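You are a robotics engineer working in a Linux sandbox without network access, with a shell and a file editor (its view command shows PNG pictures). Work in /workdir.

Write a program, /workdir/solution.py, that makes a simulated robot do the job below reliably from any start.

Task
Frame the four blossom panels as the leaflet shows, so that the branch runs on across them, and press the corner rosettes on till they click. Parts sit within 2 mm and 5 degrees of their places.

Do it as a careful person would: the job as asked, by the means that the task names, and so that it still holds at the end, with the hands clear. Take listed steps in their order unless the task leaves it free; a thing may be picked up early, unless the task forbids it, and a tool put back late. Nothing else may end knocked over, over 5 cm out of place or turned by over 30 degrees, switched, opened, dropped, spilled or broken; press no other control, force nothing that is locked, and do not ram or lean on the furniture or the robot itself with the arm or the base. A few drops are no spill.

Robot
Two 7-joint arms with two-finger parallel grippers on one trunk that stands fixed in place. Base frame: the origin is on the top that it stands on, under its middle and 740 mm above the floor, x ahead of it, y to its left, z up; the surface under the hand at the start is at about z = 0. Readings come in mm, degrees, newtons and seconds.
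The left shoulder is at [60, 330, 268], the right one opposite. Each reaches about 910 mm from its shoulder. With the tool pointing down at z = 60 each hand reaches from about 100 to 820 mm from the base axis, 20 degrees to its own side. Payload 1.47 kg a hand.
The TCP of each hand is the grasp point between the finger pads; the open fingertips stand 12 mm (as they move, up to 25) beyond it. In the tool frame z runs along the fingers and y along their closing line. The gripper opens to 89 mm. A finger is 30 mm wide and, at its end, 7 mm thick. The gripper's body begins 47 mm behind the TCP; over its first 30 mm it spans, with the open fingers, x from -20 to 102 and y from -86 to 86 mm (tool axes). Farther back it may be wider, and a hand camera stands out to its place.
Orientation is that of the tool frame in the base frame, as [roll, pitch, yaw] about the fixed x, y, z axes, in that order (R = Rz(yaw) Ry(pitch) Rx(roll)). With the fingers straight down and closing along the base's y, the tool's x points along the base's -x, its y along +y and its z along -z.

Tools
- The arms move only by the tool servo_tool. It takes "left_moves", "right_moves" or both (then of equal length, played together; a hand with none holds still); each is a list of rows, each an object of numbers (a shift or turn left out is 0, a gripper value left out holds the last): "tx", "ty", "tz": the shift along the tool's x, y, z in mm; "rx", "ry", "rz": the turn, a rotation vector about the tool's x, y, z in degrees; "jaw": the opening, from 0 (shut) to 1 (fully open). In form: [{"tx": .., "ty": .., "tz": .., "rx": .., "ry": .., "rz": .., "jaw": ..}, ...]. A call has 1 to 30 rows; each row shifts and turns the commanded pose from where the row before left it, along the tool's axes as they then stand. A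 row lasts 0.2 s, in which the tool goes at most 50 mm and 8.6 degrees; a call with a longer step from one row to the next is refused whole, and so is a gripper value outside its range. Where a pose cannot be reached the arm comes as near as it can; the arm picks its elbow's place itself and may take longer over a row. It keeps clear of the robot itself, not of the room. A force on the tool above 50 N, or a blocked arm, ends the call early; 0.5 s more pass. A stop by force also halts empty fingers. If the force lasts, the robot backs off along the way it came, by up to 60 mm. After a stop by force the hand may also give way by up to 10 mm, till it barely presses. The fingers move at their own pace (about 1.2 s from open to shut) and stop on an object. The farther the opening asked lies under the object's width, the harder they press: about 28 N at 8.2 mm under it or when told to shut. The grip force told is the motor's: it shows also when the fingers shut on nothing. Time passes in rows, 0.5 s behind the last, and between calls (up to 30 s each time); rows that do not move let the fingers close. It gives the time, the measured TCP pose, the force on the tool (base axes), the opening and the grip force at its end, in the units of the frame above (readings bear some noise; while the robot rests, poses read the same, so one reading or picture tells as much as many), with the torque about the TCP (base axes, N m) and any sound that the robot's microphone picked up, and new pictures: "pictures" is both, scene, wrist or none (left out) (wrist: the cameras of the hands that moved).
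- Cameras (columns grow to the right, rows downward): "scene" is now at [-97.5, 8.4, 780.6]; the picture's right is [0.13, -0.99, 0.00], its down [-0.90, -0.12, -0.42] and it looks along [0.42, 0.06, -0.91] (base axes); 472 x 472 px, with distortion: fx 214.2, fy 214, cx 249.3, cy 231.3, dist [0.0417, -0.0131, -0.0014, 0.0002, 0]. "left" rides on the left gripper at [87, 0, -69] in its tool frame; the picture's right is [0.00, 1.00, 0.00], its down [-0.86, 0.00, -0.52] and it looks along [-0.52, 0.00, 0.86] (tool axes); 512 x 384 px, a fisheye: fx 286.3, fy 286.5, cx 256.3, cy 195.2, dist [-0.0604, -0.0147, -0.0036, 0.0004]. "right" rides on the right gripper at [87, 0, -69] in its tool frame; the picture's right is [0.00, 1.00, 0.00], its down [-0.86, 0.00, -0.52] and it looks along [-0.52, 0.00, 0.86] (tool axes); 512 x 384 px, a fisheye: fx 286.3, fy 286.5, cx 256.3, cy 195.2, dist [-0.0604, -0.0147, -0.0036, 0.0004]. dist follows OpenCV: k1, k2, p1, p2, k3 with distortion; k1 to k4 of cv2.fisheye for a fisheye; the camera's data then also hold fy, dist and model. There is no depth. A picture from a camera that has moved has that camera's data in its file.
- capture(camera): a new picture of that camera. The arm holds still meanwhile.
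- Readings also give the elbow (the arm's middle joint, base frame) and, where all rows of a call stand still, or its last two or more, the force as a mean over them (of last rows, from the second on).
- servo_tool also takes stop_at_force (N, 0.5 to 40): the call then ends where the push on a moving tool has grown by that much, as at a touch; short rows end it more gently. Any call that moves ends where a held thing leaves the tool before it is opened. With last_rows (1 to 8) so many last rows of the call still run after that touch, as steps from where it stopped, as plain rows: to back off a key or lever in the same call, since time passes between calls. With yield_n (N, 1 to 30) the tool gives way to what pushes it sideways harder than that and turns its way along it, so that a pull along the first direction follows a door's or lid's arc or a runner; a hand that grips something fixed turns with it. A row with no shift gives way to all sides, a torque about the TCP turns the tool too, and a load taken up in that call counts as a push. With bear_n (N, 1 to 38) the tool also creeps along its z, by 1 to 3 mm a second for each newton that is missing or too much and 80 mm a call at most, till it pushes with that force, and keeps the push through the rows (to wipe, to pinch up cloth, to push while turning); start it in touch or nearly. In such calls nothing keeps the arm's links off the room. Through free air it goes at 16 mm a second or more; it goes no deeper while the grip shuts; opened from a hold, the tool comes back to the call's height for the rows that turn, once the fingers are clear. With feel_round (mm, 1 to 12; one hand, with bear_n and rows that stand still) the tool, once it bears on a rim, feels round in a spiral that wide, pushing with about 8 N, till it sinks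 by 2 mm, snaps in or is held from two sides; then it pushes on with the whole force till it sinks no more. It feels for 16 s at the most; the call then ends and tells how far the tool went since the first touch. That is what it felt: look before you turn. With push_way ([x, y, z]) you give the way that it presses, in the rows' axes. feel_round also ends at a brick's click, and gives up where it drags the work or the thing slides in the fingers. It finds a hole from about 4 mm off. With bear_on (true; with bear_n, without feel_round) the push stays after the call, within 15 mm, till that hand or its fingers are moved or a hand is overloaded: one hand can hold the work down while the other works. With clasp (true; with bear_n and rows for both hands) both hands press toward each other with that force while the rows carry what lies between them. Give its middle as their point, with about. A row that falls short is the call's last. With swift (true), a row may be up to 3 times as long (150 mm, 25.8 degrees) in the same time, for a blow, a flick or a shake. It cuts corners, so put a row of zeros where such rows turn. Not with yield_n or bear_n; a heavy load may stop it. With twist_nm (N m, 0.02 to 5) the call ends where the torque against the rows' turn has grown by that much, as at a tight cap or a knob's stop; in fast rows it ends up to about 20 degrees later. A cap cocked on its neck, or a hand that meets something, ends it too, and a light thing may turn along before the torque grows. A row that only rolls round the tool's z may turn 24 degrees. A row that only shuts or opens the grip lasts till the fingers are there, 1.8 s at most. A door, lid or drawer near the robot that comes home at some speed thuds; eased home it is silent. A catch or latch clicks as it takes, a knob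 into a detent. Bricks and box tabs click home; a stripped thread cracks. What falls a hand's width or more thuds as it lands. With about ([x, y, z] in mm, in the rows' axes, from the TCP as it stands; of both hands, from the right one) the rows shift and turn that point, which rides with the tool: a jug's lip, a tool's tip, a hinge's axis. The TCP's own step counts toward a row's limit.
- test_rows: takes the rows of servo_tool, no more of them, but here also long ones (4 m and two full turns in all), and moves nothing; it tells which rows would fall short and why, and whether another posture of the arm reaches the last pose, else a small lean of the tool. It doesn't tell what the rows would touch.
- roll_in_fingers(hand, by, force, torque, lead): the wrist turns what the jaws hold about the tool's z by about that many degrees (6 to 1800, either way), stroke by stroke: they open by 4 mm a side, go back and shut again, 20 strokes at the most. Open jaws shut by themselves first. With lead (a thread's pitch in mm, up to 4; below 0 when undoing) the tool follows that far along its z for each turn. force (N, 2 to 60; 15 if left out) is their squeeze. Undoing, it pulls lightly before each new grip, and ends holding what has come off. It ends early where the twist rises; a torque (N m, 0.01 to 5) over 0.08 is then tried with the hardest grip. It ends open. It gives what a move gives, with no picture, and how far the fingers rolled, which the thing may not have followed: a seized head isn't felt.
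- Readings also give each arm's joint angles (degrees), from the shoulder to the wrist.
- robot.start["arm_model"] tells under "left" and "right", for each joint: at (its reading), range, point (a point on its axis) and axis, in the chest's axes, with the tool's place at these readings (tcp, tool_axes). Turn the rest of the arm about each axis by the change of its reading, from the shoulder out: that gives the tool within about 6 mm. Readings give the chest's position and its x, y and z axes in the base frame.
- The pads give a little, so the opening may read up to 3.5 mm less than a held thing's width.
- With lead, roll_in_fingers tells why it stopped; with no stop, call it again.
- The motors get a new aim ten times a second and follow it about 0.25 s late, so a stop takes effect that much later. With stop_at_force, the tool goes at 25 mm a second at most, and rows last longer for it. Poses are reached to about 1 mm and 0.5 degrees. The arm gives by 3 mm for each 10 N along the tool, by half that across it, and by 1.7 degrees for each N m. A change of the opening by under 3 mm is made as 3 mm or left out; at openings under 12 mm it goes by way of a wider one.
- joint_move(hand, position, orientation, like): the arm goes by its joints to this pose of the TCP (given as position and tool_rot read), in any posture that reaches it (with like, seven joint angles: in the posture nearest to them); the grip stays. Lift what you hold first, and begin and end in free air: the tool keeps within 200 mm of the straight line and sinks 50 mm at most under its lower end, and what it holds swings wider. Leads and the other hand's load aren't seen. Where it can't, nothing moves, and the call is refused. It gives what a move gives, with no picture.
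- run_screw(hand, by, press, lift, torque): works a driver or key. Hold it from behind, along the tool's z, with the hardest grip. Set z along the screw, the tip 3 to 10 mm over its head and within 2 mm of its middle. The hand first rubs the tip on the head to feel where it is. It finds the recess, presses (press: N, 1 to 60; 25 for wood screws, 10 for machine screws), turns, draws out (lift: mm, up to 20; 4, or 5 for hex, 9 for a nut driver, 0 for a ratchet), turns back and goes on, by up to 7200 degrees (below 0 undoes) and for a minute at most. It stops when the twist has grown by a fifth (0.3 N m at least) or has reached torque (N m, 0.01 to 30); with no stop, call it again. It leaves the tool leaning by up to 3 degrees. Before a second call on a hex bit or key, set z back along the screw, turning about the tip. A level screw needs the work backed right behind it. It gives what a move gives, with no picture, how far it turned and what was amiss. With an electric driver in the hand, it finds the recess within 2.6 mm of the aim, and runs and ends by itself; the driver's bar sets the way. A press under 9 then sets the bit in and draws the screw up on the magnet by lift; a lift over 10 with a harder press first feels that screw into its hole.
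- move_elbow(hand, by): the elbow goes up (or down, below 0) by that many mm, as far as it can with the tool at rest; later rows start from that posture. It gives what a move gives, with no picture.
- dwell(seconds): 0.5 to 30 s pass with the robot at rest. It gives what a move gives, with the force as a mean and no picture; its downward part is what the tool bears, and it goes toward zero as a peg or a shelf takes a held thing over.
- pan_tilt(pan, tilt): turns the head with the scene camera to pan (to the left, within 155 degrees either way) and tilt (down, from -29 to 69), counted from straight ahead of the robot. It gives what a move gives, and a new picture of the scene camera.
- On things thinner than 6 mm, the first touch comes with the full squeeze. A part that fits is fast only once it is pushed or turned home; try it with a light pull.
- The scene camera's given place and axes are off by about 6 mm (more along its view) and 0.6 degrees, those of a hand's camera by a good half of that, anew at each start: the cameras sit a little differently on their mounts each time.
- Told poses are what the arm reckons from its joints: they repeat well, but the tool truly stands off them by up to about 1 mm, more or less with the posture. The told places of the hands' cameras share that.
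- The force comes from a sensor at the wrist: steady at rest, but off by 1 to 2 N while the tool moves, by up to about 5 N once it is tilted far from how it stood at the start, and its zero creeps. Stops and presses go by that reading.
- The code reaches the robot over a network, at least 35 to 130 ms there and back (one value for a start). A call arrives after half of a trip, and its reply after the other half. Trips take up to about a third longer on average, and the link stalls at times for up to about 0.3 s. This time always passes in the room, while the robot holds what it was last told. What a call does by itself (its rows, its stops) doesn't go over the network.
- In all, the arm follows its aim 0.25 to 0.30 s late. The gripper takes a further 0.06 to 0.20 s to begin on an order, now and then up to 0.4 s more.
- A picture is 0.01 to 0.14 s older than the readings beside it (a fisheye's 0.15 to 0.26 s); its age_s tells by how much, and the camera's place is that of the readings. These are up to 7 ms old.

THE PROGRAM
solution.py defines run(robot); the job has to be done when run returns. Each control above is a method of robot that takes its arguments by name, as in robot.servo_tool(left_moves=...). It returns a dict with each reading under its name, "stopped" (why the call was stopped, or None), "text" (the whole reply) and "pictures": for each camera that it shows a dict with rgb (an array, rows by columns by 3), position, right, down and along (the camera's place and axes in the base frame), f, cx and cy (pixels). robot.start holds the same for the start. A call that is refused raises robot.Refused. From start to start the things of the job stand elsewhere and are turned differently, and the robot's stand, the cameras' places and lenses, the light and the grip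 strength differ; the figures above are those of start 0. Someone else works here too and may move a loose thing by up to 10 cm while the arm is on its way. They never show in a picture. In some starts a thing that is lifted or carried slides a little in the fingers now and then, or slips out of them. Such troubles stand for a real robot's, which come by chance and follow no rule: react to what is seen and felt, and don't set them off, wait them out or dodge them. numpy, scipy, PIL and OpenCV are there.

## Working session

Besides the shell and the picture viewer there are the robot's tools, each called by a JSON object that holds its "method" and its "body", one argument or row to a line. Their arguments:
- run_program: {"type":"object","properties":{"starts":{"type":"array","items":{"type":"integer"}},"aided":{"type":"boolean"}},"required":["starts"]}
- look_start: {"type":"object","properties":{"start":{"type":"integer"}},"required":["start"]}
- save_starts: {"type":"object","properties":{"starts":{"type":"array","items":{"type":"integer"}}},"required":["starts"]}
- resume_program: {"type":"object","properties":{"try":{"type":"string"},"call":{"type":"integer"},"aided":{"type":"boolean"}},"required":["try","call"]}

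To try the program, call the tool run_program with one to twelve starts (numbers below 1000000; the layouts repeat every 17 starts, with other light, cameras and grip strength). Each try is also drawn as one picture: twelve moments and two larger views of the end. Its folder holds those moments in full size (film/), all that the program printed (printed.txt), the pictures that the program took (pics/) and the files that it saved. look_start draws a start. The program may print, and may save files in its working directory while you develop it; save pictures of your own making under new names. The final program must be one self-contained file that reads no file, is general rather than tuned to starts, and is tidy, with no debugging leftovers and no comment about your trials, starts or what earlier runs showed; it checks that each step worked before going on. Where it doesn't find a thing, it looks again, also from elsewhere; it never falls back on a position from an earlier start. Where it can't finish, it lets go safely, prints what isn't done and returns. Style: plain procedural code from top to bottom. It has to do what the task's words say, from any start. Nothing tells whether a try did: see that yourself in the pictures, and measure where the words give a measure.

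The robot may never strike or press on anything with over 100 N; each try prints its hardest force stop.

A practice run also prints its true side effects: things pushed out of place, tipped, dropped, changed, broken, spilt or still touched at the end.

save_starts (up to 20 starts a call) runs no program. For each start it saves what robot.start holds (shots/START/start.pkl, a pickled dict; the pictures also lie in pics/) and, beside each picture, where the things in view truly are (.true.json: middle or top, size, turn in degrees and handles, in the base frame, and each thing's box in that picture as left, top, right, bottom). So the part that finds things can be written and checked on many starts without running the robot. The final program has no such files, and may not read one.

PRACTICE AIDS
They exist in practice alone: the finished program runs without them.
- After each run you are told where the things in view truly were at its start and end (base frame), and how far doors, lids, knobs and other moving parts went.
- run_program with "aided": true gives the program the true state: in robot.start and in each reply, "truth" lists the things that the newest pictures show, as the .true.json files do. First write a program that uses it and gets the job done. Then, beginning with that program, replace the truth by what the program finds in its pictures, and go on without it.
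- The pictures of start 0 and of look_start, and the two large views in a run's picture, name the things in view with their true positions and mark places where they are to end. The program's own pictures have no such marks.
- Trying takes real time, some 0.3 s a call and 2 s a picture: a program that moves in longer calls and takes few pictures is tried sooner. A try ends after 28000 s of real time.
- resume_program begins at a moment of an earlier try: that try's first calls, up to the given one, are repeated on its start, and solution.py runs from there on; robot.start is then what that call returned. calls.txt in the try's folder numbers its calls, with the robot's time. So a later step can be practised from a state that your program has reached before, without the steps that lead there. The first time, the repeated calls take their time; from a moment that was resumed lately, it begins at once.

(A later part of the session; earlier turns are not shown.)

```bash
cd /workdir && cat src/d_arm.py
```

```text
# ---------------------------------------------------------------- the arms and the room round them

FINGERS_DOWN = pose(roll=180)
SURVEY_HEIGHT = 330
POST = [(octagon(46), 0, 55), (oblong(-30, 70, -29, 29), 55, 108)]
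# A load is filled out with balls of this radius, and catches on an arm's foot within this much of its axis.
LOAD_RADIUS, FOOT_RADIUS = 15, 72


def finger_length(gap):
    """How far the fingertips stand beyond the TCP at this opening."""
    return np.interp(gap, [0, 24, 36, 46.5, 67, 89], [24.4, 25.2, 24.6, 23.3, 19.5, 12.3])


def hand_balls(gap):
    """Balls (x, y, z, radius) in the tool frame that fill out the hand."""
    balls = [(0, 0, -132, 54), (0, 0, -180, 48), (0, 0, -235, 50), (90, 0, -72, 27), (58, 0, -98, 28)]
    for side in (-1, 1):
        balls += [(x, side * (gap / 2 + 4), finger_length(gap) - 7, 7) for x in (-9, 9)]
        balls += [(0, side * (gap / 2 + 6), -15, 17), (0, side * (35 + 0.35 * gap), -60, 20), (0, side * 18, -64, 22)]
        balls += [(x, side * 26, -94, 26) for x in (-15, 15)]
    return np.array(balls, float)


def load_balls(kind, grip):
    """Balls in the tool frame that fill out a part held with this grip."""
    length, width = SIZE[kind]
    along = np.linspace(10 - length / 2, length / 2 - 10, length // 20 + 1)
    centres = carried(grip, [(x, y, 10) for x in along for y in {12 - width / 2, width / 2 - 12}])
    return np.c_[centres, np.full(len(centres), LOAD_RADIUS)]


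def set_up_arm(hand):
    model = now.robot.start["arm_model"][hand]
    chest = np.array(now.read["chest position"], float)
    points, axes = np.array(model["point"]) + chest, unit(np.array(model["axis"], float))
    twists = np.zeros((7, 4, 4))
    twists[:, :3, :3] = np.cross(np.eye(3), axes[:, None])
    twists[:, :3, 3] = np.cross(points, axes)
    home = np.eye(4)
    home[:3, :3] = Rotation.from_matrix(np.array(model["tool_axes"]).T).as_matrix()
    home[:3, 3] = model["tcp"] + chest
    return SimpleNamespace(
        points=points, axes=axes, twists=twists, home=home, zero=np.array(model["at"]),
        limits=np.array(model["range"]), foot=points[0, :2], aim=tool_pose(hand),
        mount=CAMERA_MOUNT, table_tint=None, parked=False, load=None, grip=None, tried=[])


def arm_at(hand, joints):
    """The tool's pose and the joints' points and axes at these joint angles."""
    arm = now.arms[hand]
    turn = np.radians(joints - arm.zero)[:, None, None]
    frames = np.eye(4) + np.sin(turn) * arm.twists + (1 - np.cos(turn)) * (arm.twists @ arm.twists)
    for i in range(1, 7):
        frames[i] = frames[i - 1] @ frames[i]
    points = np.einsum("nij,nj->ni", frames[:, :3, :3], arm.points) + frames[:, :3, 3]
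    return frames[6] @ arm.home, points, np.einsum("nij,nj->ni", frames[:, :3, :3], arm.axes)


def joints_along(hand, joints, path, spare=0, free=np.ones(7)):
    """The angles with which the free joints would follow a path, or None where they could not."""
    limits, track = now.arms[hand].limits, []
    for goal in path:
        for _ in range(8):
            tool, points, axes = arm_at(hand, joints)
            turn = cv2.Rodrigues(goal[:3, :3] @ tool[:3, :3].T)[0].ravel()
            error = np.r_[(goal[:3, 3] - tool[:3, 3]) / 300, turn]
            if norm(error) < 0.004:
                break
            rates = np.c_[np.cross(axes, tool[:3, 3] - points) / 300, axes] * free[:, None]
            joints = joints + np.degrees(rates @ np.linalg.solve(rates.T @ rates + 1e-3 * np.eye(6), error))
        else:
            return None
        stretched = joints[3] < 25 + spare or abs(joints[5]) < 12 + spare
        if stretched or min((joints - limits[:, 0]).min(), (limits[:, 1] - joints).min()) < 3 + spare:
            return None
        track.append(joints)
    return track


def link_balls(hand, joints):
    """Balls in the base frame that fill out the arm from above the shoulder to the wrist."""
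    shoulder, elbow, wrist, flange = arm_at(hand, joints)[1][[1, 3, 5, 6]]
    centres = [shoulder + (elbow - shoulder) * s for s in (0.7, 1)]
    centres += [elbow + (wrist - elbow) * s for s in (0.2, 0.4, 0.6, 0.8, 1)] + [flange]
    return np.c_[centres, [60, 80, 80, 70, 60, 60, 60, 50]]


def balls_at(frame, balls):
    return np.c_[carried(frame, balls[:, :3]), balls[:, 3]]


def room_solids():
    """The walls round the table and the robot's own stand."""
    x, y = np.array(now.table_size) / 2
    walls = [oblong(-3000, 3000, y, 3000)] + [oblong(s * (x + 250), s * 3000, -3000, 3000) for s in (-1, 1)]
    solids = [solids_at(now.table, [(wall, -1000, 2000) for wall in walls]), solids_at(np.eye(4), POST),
              solids_at(pose(4, pitch=-7.5), [(octagon(28), 100, 900)])]
    solids += [solids_at(pose(*arm.foot), [(octagon(68), 0, 13), (octagon(51), 0, 320)]) for arm in now.arms.values()]
    return np.vstack(solids)


def leaflet_solid(frame):
    length, depth = SIZE["leaflet"]
    gable = [(-depth / 2, 0), (depth / 2, 0), (4, LEAFLET_HEIGHT), (-4, LEAFLET_HEIGHT)]
    return solids_at(frame @ pose(yaw=90, roll=90), [(gable, -length / 2, length / 2)])


def clearance(hand, path, balls, track=None, other_arm=True):
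    """The least gap on a path to what stands fixed; given the joints' track, also that of the arm's links."""
    links = np.reshape([link_balls(hand, joints) for joints in track or []], (-1, 4))
    own = np.vstack([balls_at(tool, balls) for tool in path] + [links])
    load, other = own[own[:, 3] == LOAD_RADIUS], OTHER[hand]
    theirs = np.array([[*now.arms[other].foot, 268, 128]])
    if track and other_arm:
        theirs = np.vstack([theirs, link_balls(other, joint_angles(other)), balls_at(tool_pose(other), hand_balls(89))])
    gaps = [(norm(own[:, None, :3] - theirs[:, :3], axis=2) - theirs[:, 3]).min(1) - own[:, 3],
            distance_to(now.tall, own[:, :3]) - own[:, 3], links[:, 2] - links[:, 3] - FRAME_TOP]
    gaps += [norm(load[:, :2] - arm.foot, axis=1) - FOOT_RADIUS - LOAD_RADIUS for arm in now.arms.values()]
    return np.concatenate(gaps).min() + now.daring


def to_polar(hand, tool):
    """A tool pose as seen from the arm's foot: radius, bearing, height, wrist turn, pitch, roll."""
    x, y = tool[:2, 3] - now.arms[hand].foot
    bearing = np.degrees(np.arctan2(y, x))
    roll, pitch, yaw = Rotation.from_matrix((tool @ FINGERS_DOWN)[:3, :3]).as_euler("xyz", degrees=True)
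    return np.array([np.hypot(x, y), bearing, tool[2, 3], wrapped(yaw - bearing), pitch, roll])


def from_polar(hand, polar):
    radius, bearing, height, turn, pitch, roll = polar
    x, y = now.arms[hand].foot + radius * np.array([np.cos(np.radians(bearing)), np.sin(np.radians(bearing))])
    return pose(x, y, height, bearing + turn, pitch, roll) @ FINGERS_DOWN


def line(start, end, stride=35):
    """The poses on the straight way to `end`, one for each row."""
    step = step_between(start, end)
    count = int(max(norm(step[:3]) / stride, norm(step[3:]) / 7)) + 1
    return [start @ from_step(step * i / count) for i in range(1, count + 1)]


def arc(hand, start, end):
    """The poses on the way round the arm's foot between two polar poses, one for each row."""
    radius, bearing, height, turn, pitch, roll = end - start
    length = norm([radius, np.radians(bearing) * max(start[0], end[0]), height])
    count = int(max(length / 40, (np.hypot(bearing + turn, pitch) + abs(roll)) / 8)) + 1
    return [from_polar(hand, start + (end - start) * i / count) for i in range(1, count + 1)]


def upright(hand, tool):
    """The joint angles for a tool pose with the elbow straight up; None where there are none."""
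    _, bearing, _, turn, _, _ = to_polar(hand, tool)
    joints = np.array([-OUTWARD[hand] * bearing, 0, 0, 130, 0, 50, OUTWARD[hand] * np.clip(turn, -160, 160)])
    track = joints_along(hand, joints, line(arm_at(hand, joints)[0], tool, 60), free=np.arange(7) != 2)
    return track and track[-1]


def lifted(polar, height):
    """A polar pose raised toward this height, as far as the arm's length allows."""
    ceiling = np.sqrt(max(675 ** 2 - polar[0] ** 2, 0))
    return np.r_[polar[:2], max(polar[2], min(height, ceiling)), polar[3:]]


def ways(hand, joints, start, end, loaded):
    """Ways from one pose to another, each a list of legs: up, across, down.

    The plainest come first, but a load is rather carried round a thing than over it."""
    first, last = to_polar(hand, start), to_polar(hand, end)
    wrist = OUTWARD[hand] * joints[6]
    first[3] = wrist + wrapped(first[3] - wrist)
    middle = (first[1] + last[1]) / 2
    turning_places = [None] + [(radius, bearing) for radius in (420, 320, 510, 245)
                               for bearing in (middle, first[1], last[1])]
    top = max(first[2], last[2])
    choices = product(turning_places, dict.fromkeys((top, 0, max(top, 200), max(top, 380))))
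    for place, height in sorted(choices, key=lambda choice: loaded * max(choice[1], top)):
        up, down = lifted(first, height), lifted(last, height)
        stops = [up, down]
        if place is not None:
            stops[1:1] = [np.r_[place, max(height, stop[2]), stop[3:]] for stop in (up, down)]
        across = [tool for a, b in zip(stops, stops[1:]) for tool in arc(hand, a, b)]
        rise = [arc(hand, first, up)] if up[2] > first[2] + 1 else []
        fall = [arc(hand, down, last)] if down[2] > last[2] + 1 else []
        yield rise + [across] + fall


def free_ways(hand, joints, start, end, balls, spare=0):
    """The ways that are free and in reach by the model, each with the joint angles at its end.

    With `spare`, they keep that many more mm from obstacles and degrees from the joints' limits."""
    if clearance(hand, [end], balls) < 1 + spare:
        return
    margin = min(16, clearance(hand, [start, end], balls) - 6) + spare
    link_margin = min(margin, min(2, clearance(hand, [start], balls, [joints]) - 6) + spare)
    tries = 0
    for legs in ways(hand, joints, start, end, LOAD_RADIUS in balls[:, 3]):
        path = sum(legs, [])
        if clearance(hand, path, balls) < margin:
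            continue
        track = joints_along(hand, joints, path, spare)
        if track is not None and clearance(hand, path, balls, track) >= link_margin:
            yield legs, track[-1]
        tries += 1
        if tries == (10 if spare else 30):
            return


# ---------------------------------------------------------------- moving

def tool_pose(hand):
    roll, pitch, yaw = now.read[hand + "_tool_rot"]
    return pose(*now.read[hand + "_position"], yaw, pitch, roll)


def joint_angles(hand):
    return np.array(now.read[hand + "_joint angles"], float)


def finger_gap(hand):
    return now.read[hand + "_finger_gap"]


def rows_for(start, path):
    names = ("tx", "ty", "tz", "rx", "ry", "rz")
    return [dict(zip(names, step_between(a, b).tolist())) for a, b in zip([start] + path, path)]


def servo(hand, rows, **options):
    now.read = now.robot.servo_tool(**{hand + "_moves": rows}, **options)


def in_reach(hand, legs):
    """Asks the robot whether it could follow these legs."""
    stride = -(-sum(map(len, legs)) // (30 - len(legs)))
    path = [tool for leg in legs for tool in leg[::-stride][::-1]]
    rows = rows_for(now.arms[hand].aim, path)
    return "fall short" not in now.robot.test_rows(**{hand + "_moves": rows})["text"]


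def follow(hand, path):
    """Moves the tool through free air along these poses. Where it falls short, its aim is what it reached."""
    arm = now.arms[hand]
    arm.parked = False
    for i in range(0, len(path), 30):
        piece = path[i:i + 30]
        servo(hand, rows_for(arm.aim, piece))
        miss = step_between(piece[-1], tool_pose(hand))
        short = norm(miss[:3]) > 5 or norm(miss[3:]) > 2
        arm.aim = tool_pose(hand) if short or now.read["stopped"] else piece[-1]
        if now.read["stopped"]:
            raise Trouble(now.read["stopped"])


def move(hand, goal, stride=35):
    follow(hand, line(now.arms[hand].aim, goal, stride))


def feel(hand, path, force):
    """Moves the tool gently along these poses till it meets this force. Tells whether it did."""
    arm = now.arms[hand]
    servo(hand, rows_for(arm.aim, path), stop_at_force=force)
    stopped = now.read["stopped"]
    arm.aim = tool_pose(hand) if stopped else path[-1]
    if stopped and "as was asked" not in stopped:
        raise Trouble(stopped)
    return bool(stopped)


def lower(hand, by, force):
    """Lowers the tool till it has gone this far or meets this force. Tells whether it met it."""
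    arm = now.arms[hand]
    start = arm.aim
    met = feel(hand, line(start, raised(start, -by), max(1.5, by / 29)), force)
    arm.aim = raised(start, arm.aim[2, 3] - start[2, 3])
    return met


def rise_to(hand, height):
    arm = now.arms[hand]
    if height > arm.aim[2, 3]:
        move(hand, raised(arm.aim, height - arm.aim[2, 3]), 15 if arm.load else 35)


def own_balls(hand):
    arm = now.arms[hand]
    balls = hand_balls(finger_gap(hand))
    return balls if arm.load is None else np.vstack([balls, load_balls(arm.load.kind, arm.grip)])


def travel(hand, goal):
    """Takes the tool to a pose round whatever is in the way. Tells whether it got there."""
    arm = now.arms[hand]
    for legs, _ in islice(free_ways(hand, joint_angles(hand), arm.aim, goal, own_balls(hand)), 8):
        if in_reach(hand, legs):
            for leg in legs:
                follow(hand, leg)
            arm.aim = arm.aim @ from_step(0.3 * step_between(arm.aim, tool_pose(hand)))
            return norm(step_between(goal, arm.aim)[:3]) < 10
    return False


def set_gap(hand, gap):
    servo(hand, [{"jaw": float(np.clip(gap / 89, 0, 1))}])


def straighten(hand):
    """Undoes the twist that builds up in the arm, so that the elbow is up and no joint runs out."""
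    joints = joint_angles(hand)
    flipped = abs(joints[4]) > 100
    if abs(joints[2]) < 20 and not flipped:
        return
    for lift in (0, 40, 90, 160):
        aim = raised(now.arms[hand].aim, lift)
        rise = joints_along(hand, joints, line(now.arms[hand].aim, aim)) if lift else [joints]
        goal = upright(hand, aim)
        if rise is None or goal is None or max(goal[3], abs(goal[6])) > 162:
            return
        if not flipped and (abs(goal[6] - rise[-1][6]) > 120 or lift > 90):
            return
        track = list(np.linspace(rise[-1], goal, 12))
        path = [arm_at(hand, between)[0] for between in track]
        if clearance(hand, path, own_balls(hand), track) > 8 and min(tool[2, 3] for tool in path) > 95:
            rise_to(hand, aim[2, 3])
            turn = Rotation.from_matrix(aim[:3, :3]).as_euler("xyz", degrees=True)
            with suppress(now.robot.Refused):
                now.read = now.robot.joint_move(
                    hand=hand, position=aim[:3, 3].tolist(), orientation=turn.tolist(), like=goal.tolist())
            return


def roam(hand, goal):
    """Travels with an empty hand, and untwists the arm at both ends of the way."""
    straighten(hand)
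    arrived = travel(hand, goal)
    straighten(hand)
    return arrived


def park(hand):
    """Folds an arm up on its own side, out of the other's way."""
    if now.arms[hand].parked:
        return
    for bearing, radius in ((70, 270), (40, 260), (15, 260), (0, 260), (-20, 260)):
        if roam(hand, from_polar(hand, [radius, OUTWARD[hand] * bearing, SURVEY_HEIGHT, 0, 0, 0])):
            break
    now.arms[hand].parked = True
```

```bash
cd /workdir && cat src/c_fit.py
```

```text
# ---------------------------------------------------------------- fitting outlines to pictures

# How far a pose may be from the guess: along x, y, z (mm) and about them (degrees).
ON_TABLE = np.array([10, 10, 0.7, 0.3, 0.2, 5])
GROUND = [(oblong(-3000, 3000, -3000, 3000), -100, -8)]
BOARD_NEARBY = np.array([4, 4, 0.3, 0.1, 0.1, 1.5])
# The tint of the board's dark grey against that of the table's green.
BOARD_TINT = (0.29, 0.16)


def edges_of(outline, low, high, upright=True):
    """Points on a prism's edges, each with the edge's direction and the normals of its two faces."""
    corners = np.c_[outline, np.zeros(len(outline))]
    sides = np.roll(corners, -1, 0) - corners
    up = np.array([0, 0, 1.0])
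    normals = unit(np.cross(sides, up))
    edges = []
    for corner, side, normal, before in zip(corners, sides, normals, np.roll(normals, 1, 0)):
        count = int(np.clip(np.sqrt(norm(side)) * 2, 3, 28))
        for share in np.linspace(0, 1, count + 2)[1:-1]:
            edges += [(corner + share * side + z * up, unit(side), normal, face)
                      for z, face in ((low, -up), (high, up))]
        if upright:
            edges += [(corner + z * up, up, normal, before) for z in np.linspace(low, high, 5)[1:-1]]
    return edges


EDGES = {kind: np.array([edge for shape in shapes for edge in edges_of(*shape)])
         for kind, shapes in PRISMS.items()}
EDGES["board"] = np.array(edges_of(oblong(-146, 146, -100, 100), 0, BOARD_TOP) + [
    edge for x in POCKET_X for edge in edges_of(
        oblong(x - POCKET[0] / 2, x + POCKET[0] / 2, -POCKET[1] / 2, POCKET[1] / 2)[::-1],
        POCKET_FLOOR, BOARD_TOP, upright=False)])


def thing(kind, frame, name=None):
    return SimpleNamespace(kind=kind, name=name or kind, pose=frame, seat=None, astray=False, fallen=False, rest=(0, 0))


def put_board(frame):
    """Notes where the board is, and with it what is seated on it."""
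    now.board.pose = frame
    for part in now.parts:
        if part.seat is not None:
            part.pose = frame @ part.seat


def finger_solids(view):
    """The fingers and their linkage, as they stand in a picture."""
    inner, shapes = view.gap / 2 - 0.5, []
    for side in (-1, 1):
        shapes += [(oblong(-16, 16, side * inner, side * (inner + 9.5)), 0, finger_length(view.gap) + 1),
                   (oblong(-17, 17, side * inner, side * (inner + 18)), -38, 8),
                   (oblong(-24, 24, side * inner, side * 95), -90, -22)]
    return solids_at(view.tool, shapes + [(oblong(-60, 38, -55, 55), -130, -48)])


def is_sunk(item):
    """A panel in its pocket shows by its bright top face alone; all else by its colour's outline."""
    return item.kind == "panel" and item.seat is not None


def visible_edges(view, item):
    """Which edge points of a thing lie on its outline in this view, with the table or board behind.

    Also gives these points, the edge's direction, the way outward and whether the table is behind."""
    eye = camera_of(view)[:3, 3]
    points = carried(item.pose, EDGES[item.kind][:, 0])
    along, one_face, other_face = np.moveaxis(EDGES[item.kind][:, 1:] @ item.pose[:3, :3].T, 1, 0)
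    rays = points - eye
    chosen = other_face[:, 2] > 0.9 if is_sunk(item) else (rays * one_face).sum(1) * (rays * other_face).sum(1) < 0
    chosen &= project(view.lens, camera_of(view), points)[1]
    outward = unit(np.cross(along, rays))
    outward *= np.sign((outward * (one_face + other_face * (not is_sunk(item)))).sum(1))[:, None]
    groups = [solids_at(item.pose, PRISMS[item.kind]), solids_at(np.eye(4), GROUND),
              solids_at(now.board.pose, PRISMS["board"]), solids_at(now.board.pose, PEGS),
              finger_solids(view), now.tall]
    groups += [solids_at(part.pose, PRISMS[part.kind]) for part in now.parts if part is not item]
    groups += [solids_at(part.pose, TRIM.get(part.name, [])) for part in now.parts]
    owner = np.repeat(np.arange(len(groups)), [len(group) for group in groups])
    probes = [unit(rays[chosen]) + aside * outward[chosen] for aside in (-0.008, 0.002, 0.012)]
    inside, *outside = (owner[ray_lengths(np.vstack(groups), eye, probe).argmin(1)] for probe in probes)
    backdrop = (0, 1) if item.kind == "board" else (0, 2) if is_sunk(item) else (1, 2)
    clear = (inside == 0) & np.isin(outside, backdrop).all(0)
    chosen[chosen] = clear
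    return chosen, points[chosen], along[chosen], outward[chosen], outside[1][clear] == 1


def edge_marks(view, item, reach):
    """Looks across a thing's outline, `reach` pixels either way, for where its colour ends."""
    chosen, points, along, outward, on_green = visible_edges(view, item)
    pixels, ahead, beside = (project(view.lens, camera_of(view), points + d)[0] for d in (0, along, outward))
    tangent = unit(ahead - pixels)
    normal = tangent[:, ::-1] * [1, -1]
    normal *= np.sign((normal * (beside - pixels)).sum(1))[:, None]
    steps = np.arange(-reach - 3.5, reach + 3.6, 0.25)
    at = pixels[:, None] + steps[:, None] * normal[:, None]
    profile = np.mean([sample(view.lens["rgb"], at + aside * tangent[:, None]) for aside in (-2, -1, 0, 1, 2)], axis=0)
    backdrop = now.arms[view.hand].table_tint + np.outer(~on_green, BOARD_TINT)
    shade = np.tanh(norm(tint_of(profile) - backdrop[:, None], axis=2) / 0.35)
    if is_sunk(item):
        shade = np.sqrt(profile) @ (0.1, 0.1, 0)
    elif item.kind in ("panel", "board"):
        shade[~on_green] = np.log(profile[~on_green] + 12) @ ((1, 0, -1) if item.kind == "panel" else (0, -1, 0))
    fall = -4 * gaussian_filter1d(shade, 3, axis=1, order=1, mode="nearest")
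    peak = (fall * (1 - 0.4 * (steps / steps[-1]) ** 2))[:, 12:-12].argmax(1) + 12
    rows = np.arange(len(peak))
    found, middle = fall[rows, peak] > 0.05, peak

    # The edge lies where the colour is half way from that inside to that outside.
    for _ in range(2):
        centre = np.clip(np.round(middle).astype(int), 12, len(steps) - 13)
        window = profile[rows[:, None], centre[:, None] + np.arange(-12, 13)]
        window -= window[:, -4:].mean(1, keepdims=True)
        contrast = window[:, :4].mean(1, keepdims=True)
        inside = np.clip((window * contrast).sum(2) / ((contrast ** 2).sum(2) + 1e-6), 0, 1)
        middle = np.clip(centre + 17 * (inside[:, 4:-4].mean(1) - 0.5), peak - 7, peak + 7)
    shift = steps[0] + middle / 4
    return SimpleNamespace(
        view=view, points=points, pixels=pixels + shift[:, None] * normal, normal=normal, shift=shift,
        found=found & (abs(shift) < reach), lengthwise=abs(EDGES[item.kind][chosen, 1, 0]) > 0.7)


def misfit(marks, camera, motion):
    """How many pixels the outline, moved by `motion`, is off the marks."""
    pixels = project(marks.view.lens, camera, carried(motion, marks.points))[0]
    return ((pixels - marks.pixels) * marks.normal).sum(1)[marks.found]


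def best_step(residuals, guess, spread, scale):
    """The step with the least residuals, outliers aside, that stays near the guess."""
    step = np.zeros(len(spread))
    errors = residuals(step)
    slopes = np.transpose([(residuals(d) - errors) / 0.01 for d in 0.01 * np.eye(len(spread))])
    for factor in (4, 3, 2, 1.5, 1, 1, 1):
        weights = 1 / (1 + ((errors + slopes @ step) / (factor * scale)) ** 2)
        normal = slopes.T * weights @ slopes + np.diag(spread ** -2.0)
        step = np.linalg.solve(normal, guess * spread ** -2.0 - slopes.T * weights @ errors)
    return step


def fit(item, views, spread, reach=8, axes=None):
    """Moves a thing, and what is seated on it, till its outline lies on the pictures' edges.

    The spread holds in the thing's own frame, or in `axes` if that is given. Returns the share of
    the outline that then lies on an edge, along the thing or across it, whichever is less."""
    if not views:
        return 0
    members = [item] + [part for part in now.parts if item is now.board and part.seat is not None]
    guess = item.pose if axes is None else axes
    pivot = inv(item.pose) @ guess
    for search in [reach] * 2 + [r for r in (8, 4) if r < reach] + [3, 2]:
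        marks = [edge_marks(view, member, search) for view in views for member in members]
        frame = item.pose @ pivot

        def residuals(step):
            motion = frame @ from_step(step) @ inv(frame)
            return np.concatenate([misfit(m, camera_of(m.view), motion) for m in marks])

        step = best_step(residuals, step_between(frame, guess), spread, 0.2 + search / 8)
        item.pose = frame @ from_step(step) @ inv(pivot)
        if item is now.board:
            put_board(item.pose)
    marks = [edge_marks(view, member, 3) for view in views for member in members]
    good = np.concatenate([m.found & (abs(m.shift) < 2) for m in marks])
    lengthwise = np.concatenate([m.lengthwise for m in marks])
    groups = [] if item.kind in ("rosette", "board") else [good[lengthwise], good[~lengthwise]]
    return min([good.sum() / max(len(good), 8)] + [group.mean() for group in groups if len(group) > 3])


def calibrate(views):
    """Finds how the cameras truly sit on the hands, from views of the board as it lies still."""
    spread = np.r_[ON_TABLE * [1, 1, 0.3, 0.1, 0.1, 1], np.tile([1.5, 1.5, 1.5, 0.3, 0.3, 0.3], 2)]
    level = pose(*now.board.pose[:2, 3], yaw=yaw_of(now.board.pose))
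    for search in (8, 8, 4, 2, 2):
        marks = [edge_marks(view, now.board, search) for view in views]
        frames = [now.board.pose] + [now.arms[hand].mount for hand in HANDS]

        def stepped(step):
            return [frame @ from_step(part) for frame, part in zip(frames, step.reshape(3, 6))]

        def residuals(step):
            board, *mounts = stepped(step)
            return np.concatenate([misfit(m, m.view.tool @ mounts[HANDS.index(m.view.hand)], board @ inv(frames[0]))
                                   for m in marks])

        guess = np.concatenate([step_between(*pair) for pair in zip(frames, (level, CAMERA_MOUNT, CAMERA_MOUNT))])
        now.board.pose, now.arms["left"].mount, now.arms["right"].mount = stepped(
            best_step(residuals, guess, spread, 0.4 + search / 8))


# ---------------------------------------------------------------- finding things on the table

CELL = 2.5


def table_maps(views):
    """The table from straight above: the cells' places and how gold and how green each one is."""
    x, y = np.meshgrid(*(np.arange(-size / 2 - 20, size / 2 + 20, CELL) for size in now.table_size))
    cells = carried(now.table, np.dstack([x, y, 0 * x + 10]))
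    gold_sum, green_sum, total = 0, 0, 1e-6
    for view in views:
        eye = camera_of(view)[:3, 3]
        pixels, seen = project(view.lens, camera_of(view), cells)
        if now.leaflet is not None:
            seen[seen] = ray_lengths(now.leaflet, eye, cells[seen] - eye)[:, 0] > 1
        tint = cv2.remap(view.tint, pixels.astype(np.float32), None, cv2.INTER_LINEAR)
        gold, green = colours(tint, now.arms[view.hand].table_tint)
        weight = seen * unit(eye - cells)[..., 2] ** 6
        gold_sum, green_sum = gold_sum + weight * gold, green_sum + weight * green
        total = total + weight * np.where(gold | green, 1, 0.1)
    on_top = (abs(x) < now.table_size[0] / 2) & (abs(y) < now.table_size[1] / 2)
    return cells, np.float32(on_top * gold_sum / total), np.float32(green_sum / total)


def oblong_scores(image, kind, angles):
    """For each cell, how well a lone oblong of this kind matches the map there, and at which angle."""
    length, width = SIZE[kind]
    span = np.arange(-np.ceil((np.hypot(length, width) / 2 + 20) / CELL), 0)
    span = np.r_[span, 0, -span[::-1]] * CELL
    x, y = np.meshgrid(span, span)
    best, best_angle = np.full(image.shape, -9.0), np.zeros(image.shape)
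    for angle in angles:
        cos, sin = np.cos(np.radians(angle)), np.sin(np.radians(angle))
        past_end, past_side = abs(x * cos + y * sin) - length / 2, abs(y * cos - x * sin) - width / 2
        inside = (past_end < 0) & (past_side < 0)
        rim = inside & (np.maximum(past_end, past_side) > -12)
        ends = (past_side < 0) & (abs(past_end - 7) < 5)
        sides = (past_end < 0) & (abs(past_side - 7) < 5)
        kernel = (inside / inside.sum() + rim / rim.sum() - ends / ends.sum() - sides / sides.sum()) / 2
        score = cv2.filter2D(image, -1, np.float32(kernel), borderType=cv2.BORDER_REPLICATE)
        best_angle[score > best] = angle
        best = np.maximum(best, score)
    return best, best_angle


def covered(cells, item, margin):
    """Which cells lie under a thing or within a margin of it."""
    local = carried(inv(item.pose), cells)[..., :2]
    return (abs(local) < np.array(SIZE[item.kind]) / 2 + margin).all(-1)


def find_oblongs(cells, image, kind, angles, count, least):
    """The best matches for a kind of thing in a map, best first."""
    score, angle = oblong_scores(image, kind, angles)
    found = []
    while len(found) < count and score.max() > least:
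        at = np.unravel_index(score.argmax(), score.shape)
        found.append(thing(kind, pose(*cells[at][:2], yaw=yaw_of(now.table) + angle[at])))
        score[covered(cells, found[-1], SIZE[kind][1] / 2 - 2)] = -9
    return found


def blossom_matches(panel, views):
    """How like each of the leaflet's panels this one looks: {(name, turn): correlation}."""
    spots = np.array([(x, y, 17) for x in range(-68, 69, 2) for y in range(-20, 21, 2)], float)
    points, matches = carried(panel.pose, spots), dict.fromkeys(product(BLOSSOMS, (0, 180)), 0.0)
    for view in views:
        eye = camera_of(view)[:3, 3]
        pixels, seen = project(view.lens, camera_of(view), points)
        seen &= ray_lengths(np.vstack([finger_solids(view), now.tall]), eye, points - eye).min(1) > 1
        seen &= sample(view.lens["rgb"], pixels)[:, 1] < GLARE
        if seen.mean() < 0.3:
            continue
        blueness = sample(view.tint, pixels[seen])[:, 1]
        for name, turn in matches:
            middles = np.cos(np.radians(turn)) * np.array(BLOSSOMS[name])
            petals = norm(spots[seen, None, :2] - middles, axis=2).min(1) < 10
            matches[name, turn] += unit(petals - petals.mean()) @ unit(blueness - blueness.mean()) / len(views)
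    return matches


def name_panel(panel, views):
    """Names a panel by its blossoms and turns its frame the way the leaflet has it."""
    matches = blossom_matches(panel, views)
    done = [other.name for other in seated("panel")]
    name, turn = max((match for match in matches if match[0] not in done), key=matches.get)
    if panel.name not in BLOSSOMS or matches[name, turn] > 0.35:
        panel.name, panel.pose = name, panel.pose @ pose(yaw=turn)


def views_of(item, views, count):
    """The views that show a thing best."""
    middle = item.pose[:3, 3]

    def merit(view):
        return visible_edges(view, item)[0].sum() / norm(camera_of(view)[:3, 3] - middle) ** 2

    near = [view for view in views if project(view.lens, camera_of(view), middle)[1]]
    return sorted(near, key=merit, reverse=True)[:count]


def fit_loose(part, views, reach):
    """Fits a part that lies on the table; for a rosette it tries several turns of its corners."""
    if part.kind != "rosette":
        return fit(part, views, ON_TABLE, reach)
    results, guess = [], part.pose
    for turn in (0, 15, -15):
        part.pose = guess @ pose(yaw=turn)
        quality = fit(part, views, ON_TABLE * [1, 1, 1, 1, 1, 10], reach)
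        shifts = np.concatenate([edge_marks(view, part, 2).shift for view in views])
        results.append((np.sum(np.exp(-(shifts / 0.7) ** 2)) / max(len(shifts), 8), quality, part.pose))
    _, quality, found = max(results, key=lambda result: result[0])
    part.pose = found @ pose(yaw=45 * round(wrapped(yaw_of(guess) - yaw_of(found)) / 45))
    return quality


def find_board(views):
    """Finds the board and the leaflet."""
    cells, _, green = table_maps(views)
    boards = find_oblongs(cells, 1 - green, "board", range(0, 180, 2), 1, 0.4)
    if not boards:
        raise Trouble("the board is not to be seen")
    if now.leaflet is None:
        green[covered(cells, boards[0], 8)] = 1
        leaflets = find_oblongs(cells, 1 - green, "leaflet", range(-30, 31), 1, 0.35)
        if not leaflets:
            raise Trouble("the leaflet is not to be seen")
        now.leaflet = leaflet_solid(leaflets[0].pose)
        now.tall = np.vstack([now.tall, now.leaflet])
    upward = now.table[:3, 1] if now.board is None else now.board.pose[:3, 1]
    now.board = boards[0]
    now.parts = [part for part in now.parts if part.seat is not None]
    put_board(now.board.pose @ pose(yaw=180 * (now.board.pose[:3, 1] @ upward < 0)))
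    fit(now.board, views_of(now.board, views, 3), ON_TABLE)


def find_parts(views):
    """Lists the parts that lie flat on the table."""
    cells, gold, _ = table_maps(views)
    gold[covered(cells, now.board, 4)] = 0
    for kind in ("long", "panel", "short", "rosette"):
        for part in now.parts:
            gold[covered(cells, part, 4)] = 0
        missing = COUNT[kind] - len(seated(kind))
        if missing:
            now.parts += find_oblongs(cells, gold, kind, [0] if kind == "rosette" else range(0, 180, 2), missing, 0.45)
    for part in loose_parts():
        best = views_of(part, views, 3)
        if not best or fit_loose(part, best[:2], 6) < 0.4:
            now.parts = [other for other in now.parts if other is not part]
        elif part.kind == "panel":
            name_panel(part, best)


def loose_parts():
    return [part for part in now.parts if part.seat is None]


def strays():
    """The parts that were taken up and are not known to lie in their seats or flat on the table."""
    return [part for part in now.parts if part.astray]


def seated(kind):
    return [part for part in now.parts if part.kind == kind and part.seat is not None]
```

View /workdir/runs/033_start219/film.png

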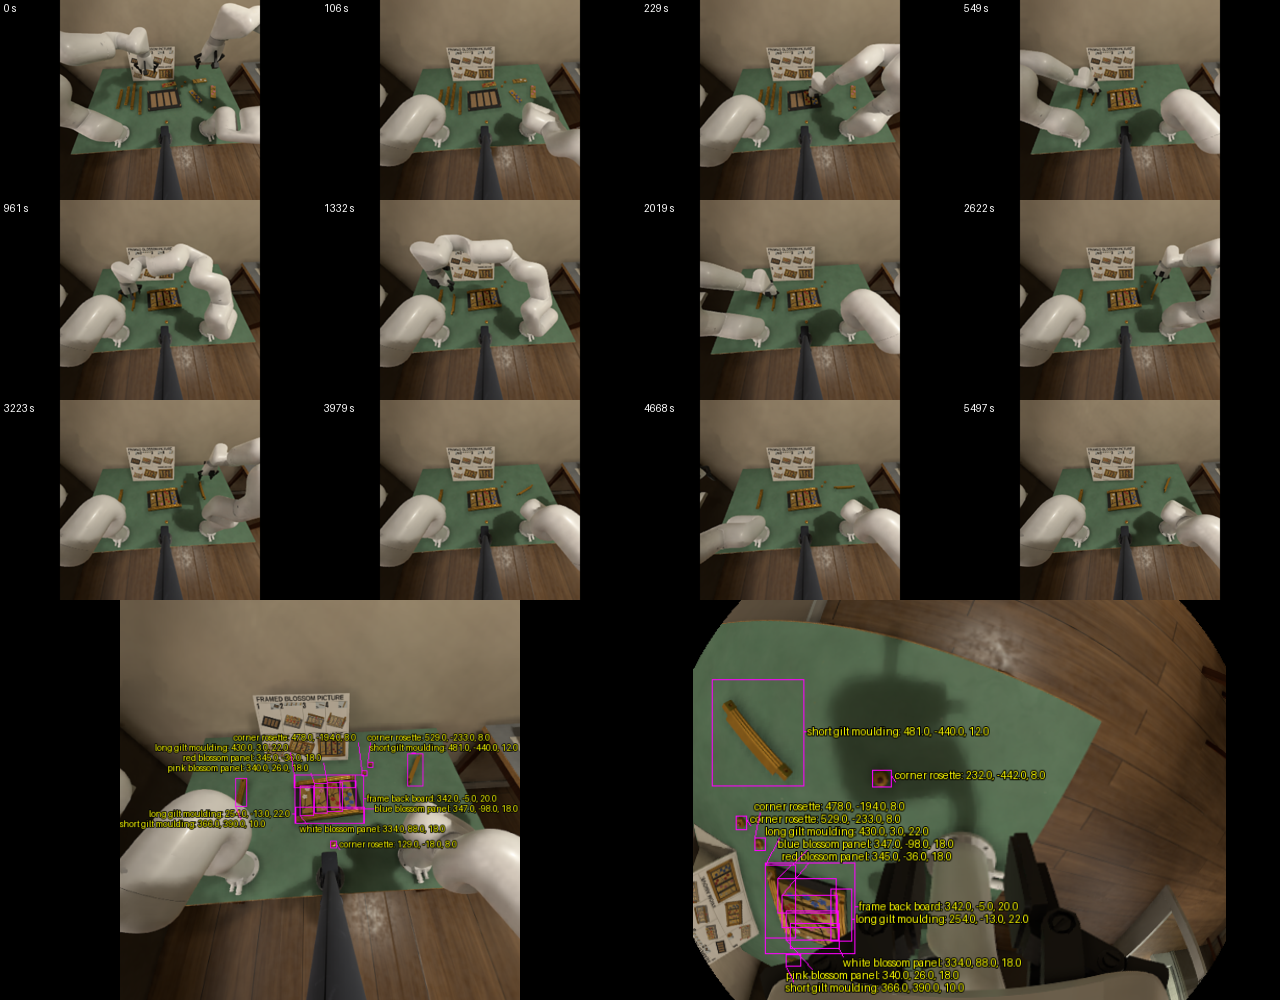

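View /workdir/runs/033_start7793/film.png

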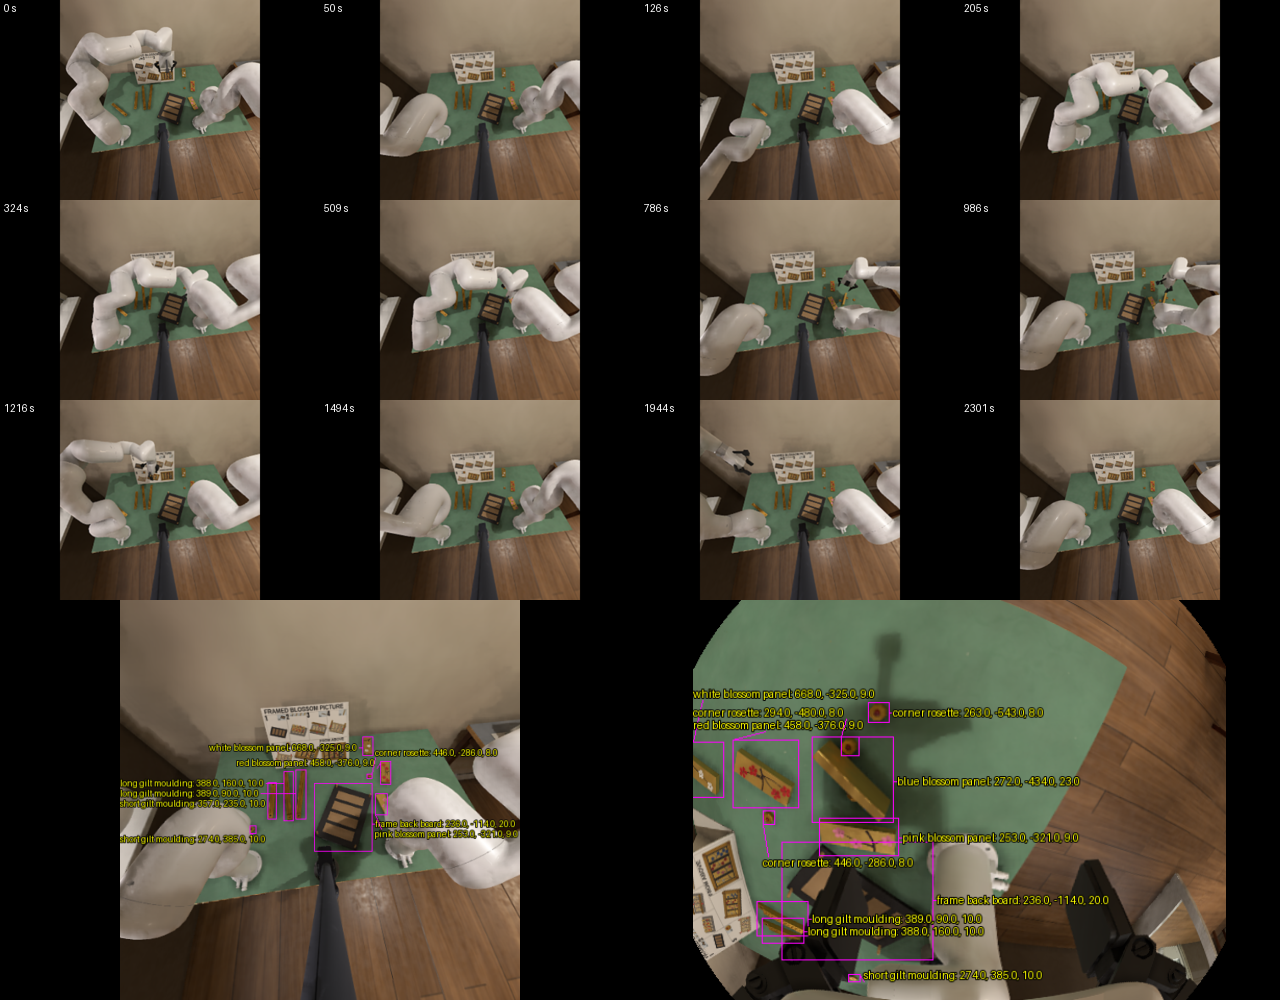

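```bash
cd /workdir && ls runs/033_start7793/pics | wc -l; ls runs/033_start7793/pics | head -80 | tr '\n' ' '; ls runs/033_start219/pics | wc -l; cat dev/w.py dev/mont.py dev/lg.sh dev/drop.py dev/tumble.py; ls dev/cases; cat dev/lc.py dev/mkcases.py
```

```text
562
000_left.json 000_left.png 000_right.json 000_right.png 000_scene.json 000_scene.png 009_left.json 009_left.png 013_left.json 013_left.png 017_left.json 017_left.png 021_left.json 021_left.png 025_left.json 025_left.png 032_right.json 032_right.png 035_right.json 035_right.png 040_right.json 040_right.png 045_right.json 045_right.png 050_right.json 050_right.png 058_right.json 058_right.png 061_right.json 061_right.png 067_right.json 067_right.png 081_left.json 081_left.png 084_left.json 084_left.png 088_left.json 088_left.png 1003_right.json 1003_right.png 1010_right.json 1010_right.png 1014_right.json 1014_right.png 1018_right.json 1018_right.png 1030_left.json 1030_left.png 1034_left.json 1034_left.png 1045_right.json 1045_right.png 1049_right.json 1049_right.png 1054_right.json 1054_right.png 105_right.json 105_right.png 1060_right.json 1060_right.png 1063_right.json 1063_right.png 1067_right.json 1067_right.png 1071_right.json 1071_right.png 1074_right.json 1074_right.png 1081_left.json 1081_left.png 1084_left.json 1084_left.png 1088_left.json 1088_left.png 1091_left.json 1091_left.png 1095_left.json 1095_left.png 1114_right.json 1114_right.png 666
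# usage: w.py run:view ... : overlays of the state before each view
from off import *
ims=[]; raw='-r' in sys.argv; cur=None
for a in [a for a in sys.argv[1:] if a[0]!='-']:
    r,i=a.split(':')
    if r!=cur: V=load(glob.glob('runs/%s*'%r)[0]); cur=r
    v=V[int(i)]; restore(v)
    im=overlay(v,[] if raw or now.board is None else [now.board]+now.parts,sc=1.5).copy(); cv2.putText(im,a,(5,20),0,.7,(255,255,0),2); ims.append(im)
sheet(ims,cols=min(2,len(ims)))
import pickle, sys, numpy as np, cv2
def mont(ims,out,cols=2,sc=1.6,flip=True):
    ims=[cv2.resize(i[::-1,::-1] if flip else i,None,fx=sc,fy=sc,interpolation=cv2.INTER_CUBIC) for i in ims]
    while len(ims)%cols: ims.append(ims[0]*0)
    cv2.imwrite(out,np.vstack([np.hstack(ims[i:i+cols]) for i in range(0,len(ims),cols)])[...,::-1])
if __name__=='__main__':
    P=pickle.load(open(sys.argv[1]+'/pics.pkl','rb'))
    idx=eval(sys.argv[2])
    mont([P[i]['rgb'] for i in idx],sys.argv[3],int(sys.argv[4]) if len(sys.argv)>4 else 2,float(sys.argv[5]) if len(sys.argv)>5 else 1.6)
# usage: lg.sh RUN [from-view]   : terse log
cut -c1-${W:-190} runs/$1*/log.txt | grep -v -E " name |lower 40|elbow|line_up" | awk -v from=${2:-0} '{v=substr($2,2)+0} v>=from' | awk '/ fit /{q=substr($5,2)+0; s=$0; sub(/.*\[/,"",s); sub(/\]/,"",s); n=split(s,a,", "); m=0; for(i=1;i<=n;i++){x=a[i]<0?-a[i]:a[i]; if(x>m)m=x}; if(q>=0.7&&m<2.2)next} {print}'
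MOST_TROUBLES = 30
_ins, _dropped = insert, {}
def insert(hand, seat):
    arm = now.arms[hand]; part = arm.load; n = len(seated(part.kind))
    key = (part.kind, n)
    if key not in _dropped and key in DROPS:
        _dropped[key] = 1
        rng = np.random.default_rng(int(now.read['clock'] * 10))
        for _ in range(10):
            goal = pose(*rng.normal(0, 35, 2), rng.uniform(0, 20)) @ hover_over(now.board.pose @ pose(*seat[:2, 3] * -0.3) @ seat @ pose(yaw=rng.normal(0, 20))) @ inv(arm.grip)
            if travel(hand, goal):
                set_gap(hand, 89); servo(hand, [{}] * 3)
                raise Trouble('DROPPED ' + part.name)
    _ins(hand, seat)
DROPS = [('panel', 0), ('panel', 2), ('panel', 3), ('long', 0), ('long', 1), ('short', 0), ('short', 1), ('rosette', 0), ('rosette', 1), ('rosette', 3)]
_adv, _left = advance, {'n': 3, 'stage': 0}
MOST_TROUBLES = 12
def advance(kind):
    if not strays():
        if not _left['n']:
            raise SystemError('enough')
        _left['n'] -= 1; _left['stage'] = 1
        rs = sorted((p for p in loose_parts() if p.kind == 'rosette'), key=lambda p: norm(p.pose[:2, 3] - (400, -200)))
        part = rs[_left['n'] % len(rs)]
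        part.rest, part.fallen, part.astray = (160, 0), True, True
        _say('=== TUMBLE')
    elif _left['stage'] == 1:
        _left['stage'] = 2
        part = strays()[0]
        if part.rest == (90, 0):
            part.pose = part.pose @ pose(yaw=180); _say('=== WRONG WAY')
    _adv(kind)
_wrap('locate', lambda *a: _say('  truth tilts', [(t['centre'], t['tilt']) for v in _V[::-1][:3] for t in v['read'].get('truth', []) if t['tilt'] > 5][:1]))
long_019_117_056.pkl
long_020_120_102.pkl
long_020_120_108.pkl
long_020_120_114.pkl
long_020_120_120.pkl
long_020_120_126.pkl
long_020_120_141.pkl
long_020_122_080.pkl
long_020_122_086.pkl
long_020_122_092.pkl
long_020_122_098.pkl
long_020_122_105.pkl
long_020_122_129.pkl
long_020_127_143.pkl
long_020_127_149.pkl
long_020_127_164.pkl
long_020_127_170.pkl
long_020_127_205.pkl
long_028_139_045.pkl
long_028_139_051.pkl
long_028_139_074.pkl
long_028_145_062.pkl
long_028_145_065.pkl
long_028_147_055.pkl
long_028_147_061.pkl
long_031_178_070.pkl
panel_020_120_023.pkl
panel_020_120_066.pkl
panel_020_120_081.pkl
panel_020_120_087.pkl
panel_020_122_023.pkl
panel_020_122_044.pkl
panel_020_122_059.pkl
panel_020_122_065.pkl
panel_020_127_023.pkl
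panel_020_127_045.pkl
panel_020_127_063.pkl
panel_020_127_096.pkl
panel_020_127_117.pkl
panel_028_145_028.pkl
panel_028_147_043.pkl
panel_029_150_051.pkl
panel_031_167_020.pkl
panel_031_178_034.pkl
rosette_019_116_092.pkl
rosette_019_116_095.pkl
rosette_020_120_194.pkl
rosette_020_120_222.pkl
rosette_020_120_240.pkl
rosette_020_120_335.pkl
rosette_020_120_346.pkl
rosette_020_120_352.pkl
rosette_020_127_301.pkl
rosette_020_127_307.pkl
rosette_020_127_375.pkl
rosette_028_139_130.pkl
rosette_028_139_136.pkl
rosette_028_139_142.pkl
rosette_028_139_148.pkl
rosette_028_139_164.pkl
rosette_028_139_170.pkl
rosette_028_145_143.pkl
rosette_028_145_158.pkl
rosette_028_145_182.pkl
rosette_028_145_221.pkl
rosette_028_145_227.pkl
rosette_028_145_233.pkl
rosette_028_145_239.pkl
rosette_028_147_125.pkl
rosette_028_147_131.pkl
rosette_028_147_137.pkl
rosette_028_147_152.pkl
rosette_028_147_178.pkl
rosette_028_147_184.pkl
rosette_028_147_190.pkl
rosette_029_150_124.pkl
rosette_029_150_129.pkl
rosette_029_150_134.pkl
rosette_029_150_139.pkl
rosette_029_150_144.pkl
rosette_029_150_149.pkl
rosette_029_150_155.pkl
rosette_029_150_161.pkl
rosette_030_160_018.pkl
rosette_030_160_034.pkl
rosette_030_160_040.pkl
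rosette_030_160_046.pkl
rosette_030_160_052.pkl
rosette_030_160_058.pkl
rosette_030_160_074.pkl
rosette_030_160_080.pkl
rosette_030_161_021.pkl
rosette_030_161_037.pkl
rosette_030_161_043.pkl
rosette_030_161_049.pkl
rosette_030_161_062.pkl
rosette_030_162_020.pkl
rosette_030_162_034.pkl
rosette_030_162_049.pkl
rosette_030_162_055.pkl
rosette_030_162_061.pkl
rosette_030_162_067.pkl
rosette_031_167_087.pkl
rosette_031_167_093.pkl
rosette_031_167_099.pkl
rosette_031_167_105.pkl
rosette_031_167_109.pkl
rosette_031_171_088.pkl
rosette_031_171_094.pkl
rosette_031_171_100.pkl
rosette_031_171_106.pkl
rosette_031_171_112.pkl
rosette_031_171_118.pkl
rosette_031_171_124.pkl
rosette_031_172_078.pkl
rosette_031_172_081.pkl
rosette_031_172_087.pkl
rosette_031_178_137.pkl
rosette_031_178_143.pkl
rosette_031_178_168.pkl
rosette_031_178_174.pkl
short_019_113_077.pkl
short_019_113_080.pkl
short_019_113_083.pkl
short_020_120_156.pkl
short_020_120_171.pkl
short_020_120_178.pkl
short_020_122_164.pkl
short_020_127_223.pkl
short_020_127_248.pkl
short_028_139_096.pkl
short_028_139_102.pkl
short_028_145_093.pkl
short_028_145_099.pkl
short_028_145_111.pkl
short_028_145_116.pkl
short_028_147_089.pkl
short_028_147_095.pkl
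short_031_171_064.pkl
# compare logged LOCATE results with truth (no re-run)
from off import *
import re,ast
for run in sys.argv[1:]:
    d=glob.glob('runs/%s*'%run)[0]; D=pickle.load(open(d+'/views.pkl','rb'))['views']; prev=None
    for line in open(d+'/log.txt'):
        if 'TROUBLE' in line:
            t=line.split('TROUBLE')[1].strip()[-46:]
            if t!=prev: print('   T',line.split()[1],t)
            prev=t
        m=re.search(r'v(\d+) LOCATE (\w+) (\w+) (\[.*?\]) (\[.*?\]) (\[.*?\]) (\d+)$',line)
        if not m: continue
        prev=None
        last,name,n=int(m[1]),m[2],int(m[7]); views=D[last-n+1:last+1]; xyz,e=ast.literal_eval(m[5]),ast.literal_eval(m[6])
        parts=views[-1]['state']['parts']; known=[q for q in parts if not q.astray]
        T={tuple(t['centre']):t for v in views for t in v['read'].get('truth',[]) if short(t['name'])==name}
        T=[t for t in T.values() if all(norm(np.array(t['centre'][:2])-q.pose[:2,3])>7 or q.name!=name for q in known)]
        c=carried(pose(*xyz,e[2],e[1],e[0]),[0,0,{'rosette':7.5}.get(name,9.5)])
        s='v%d %s %s %s rp %s'%(last,name,m[3][0],m[4],np.round(e[:2]))
        if T:
            t=T[0]; _,tc,yaw=true_pose(t); per=45 if name=='rosette' else 180
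            s+=' err %s yaw %.0f tilt %s z %s'%((c-tc).round(),(e[2]-yaw+per/2)%per-per/2,t['tilt'],t['foot_top_z'])
        print(s)
# extracts the locate cases of runs into dev/cases/*.pkl
from off import *
import re,os
os.makedirs('dev/cases',exist_ok=True)
for run in sys.argv[1:]:
    d=glob.glob('runs/%s*'%run)[0]; D=pickle.load(open(d+'/views.pkl','rb'))
    for line in open(d+'/log.txt'):
        m=re.search(r'v(\d+) LOCATE (\w+) (\S+) .* (\d+)$',line)
        if m:
            last,n=int(m[1]),int(m[4]); tints={}
            for v in D['views'][:12]:
                if v['hand'] not in tints: tints[v['hand']]=table_tint(tint_of(smoothed(v['lens'])))
            pickle.dump(dict(start=D['start'],views=D['views'][last-n+1:last+1],tints=tints),open('dev/cases/%s_%s_%s_%03d.pkl'%(m[2] if m[2] not in BLOSSOMS else 'panel',run[:3],run[-3:],last),'wb'))
```

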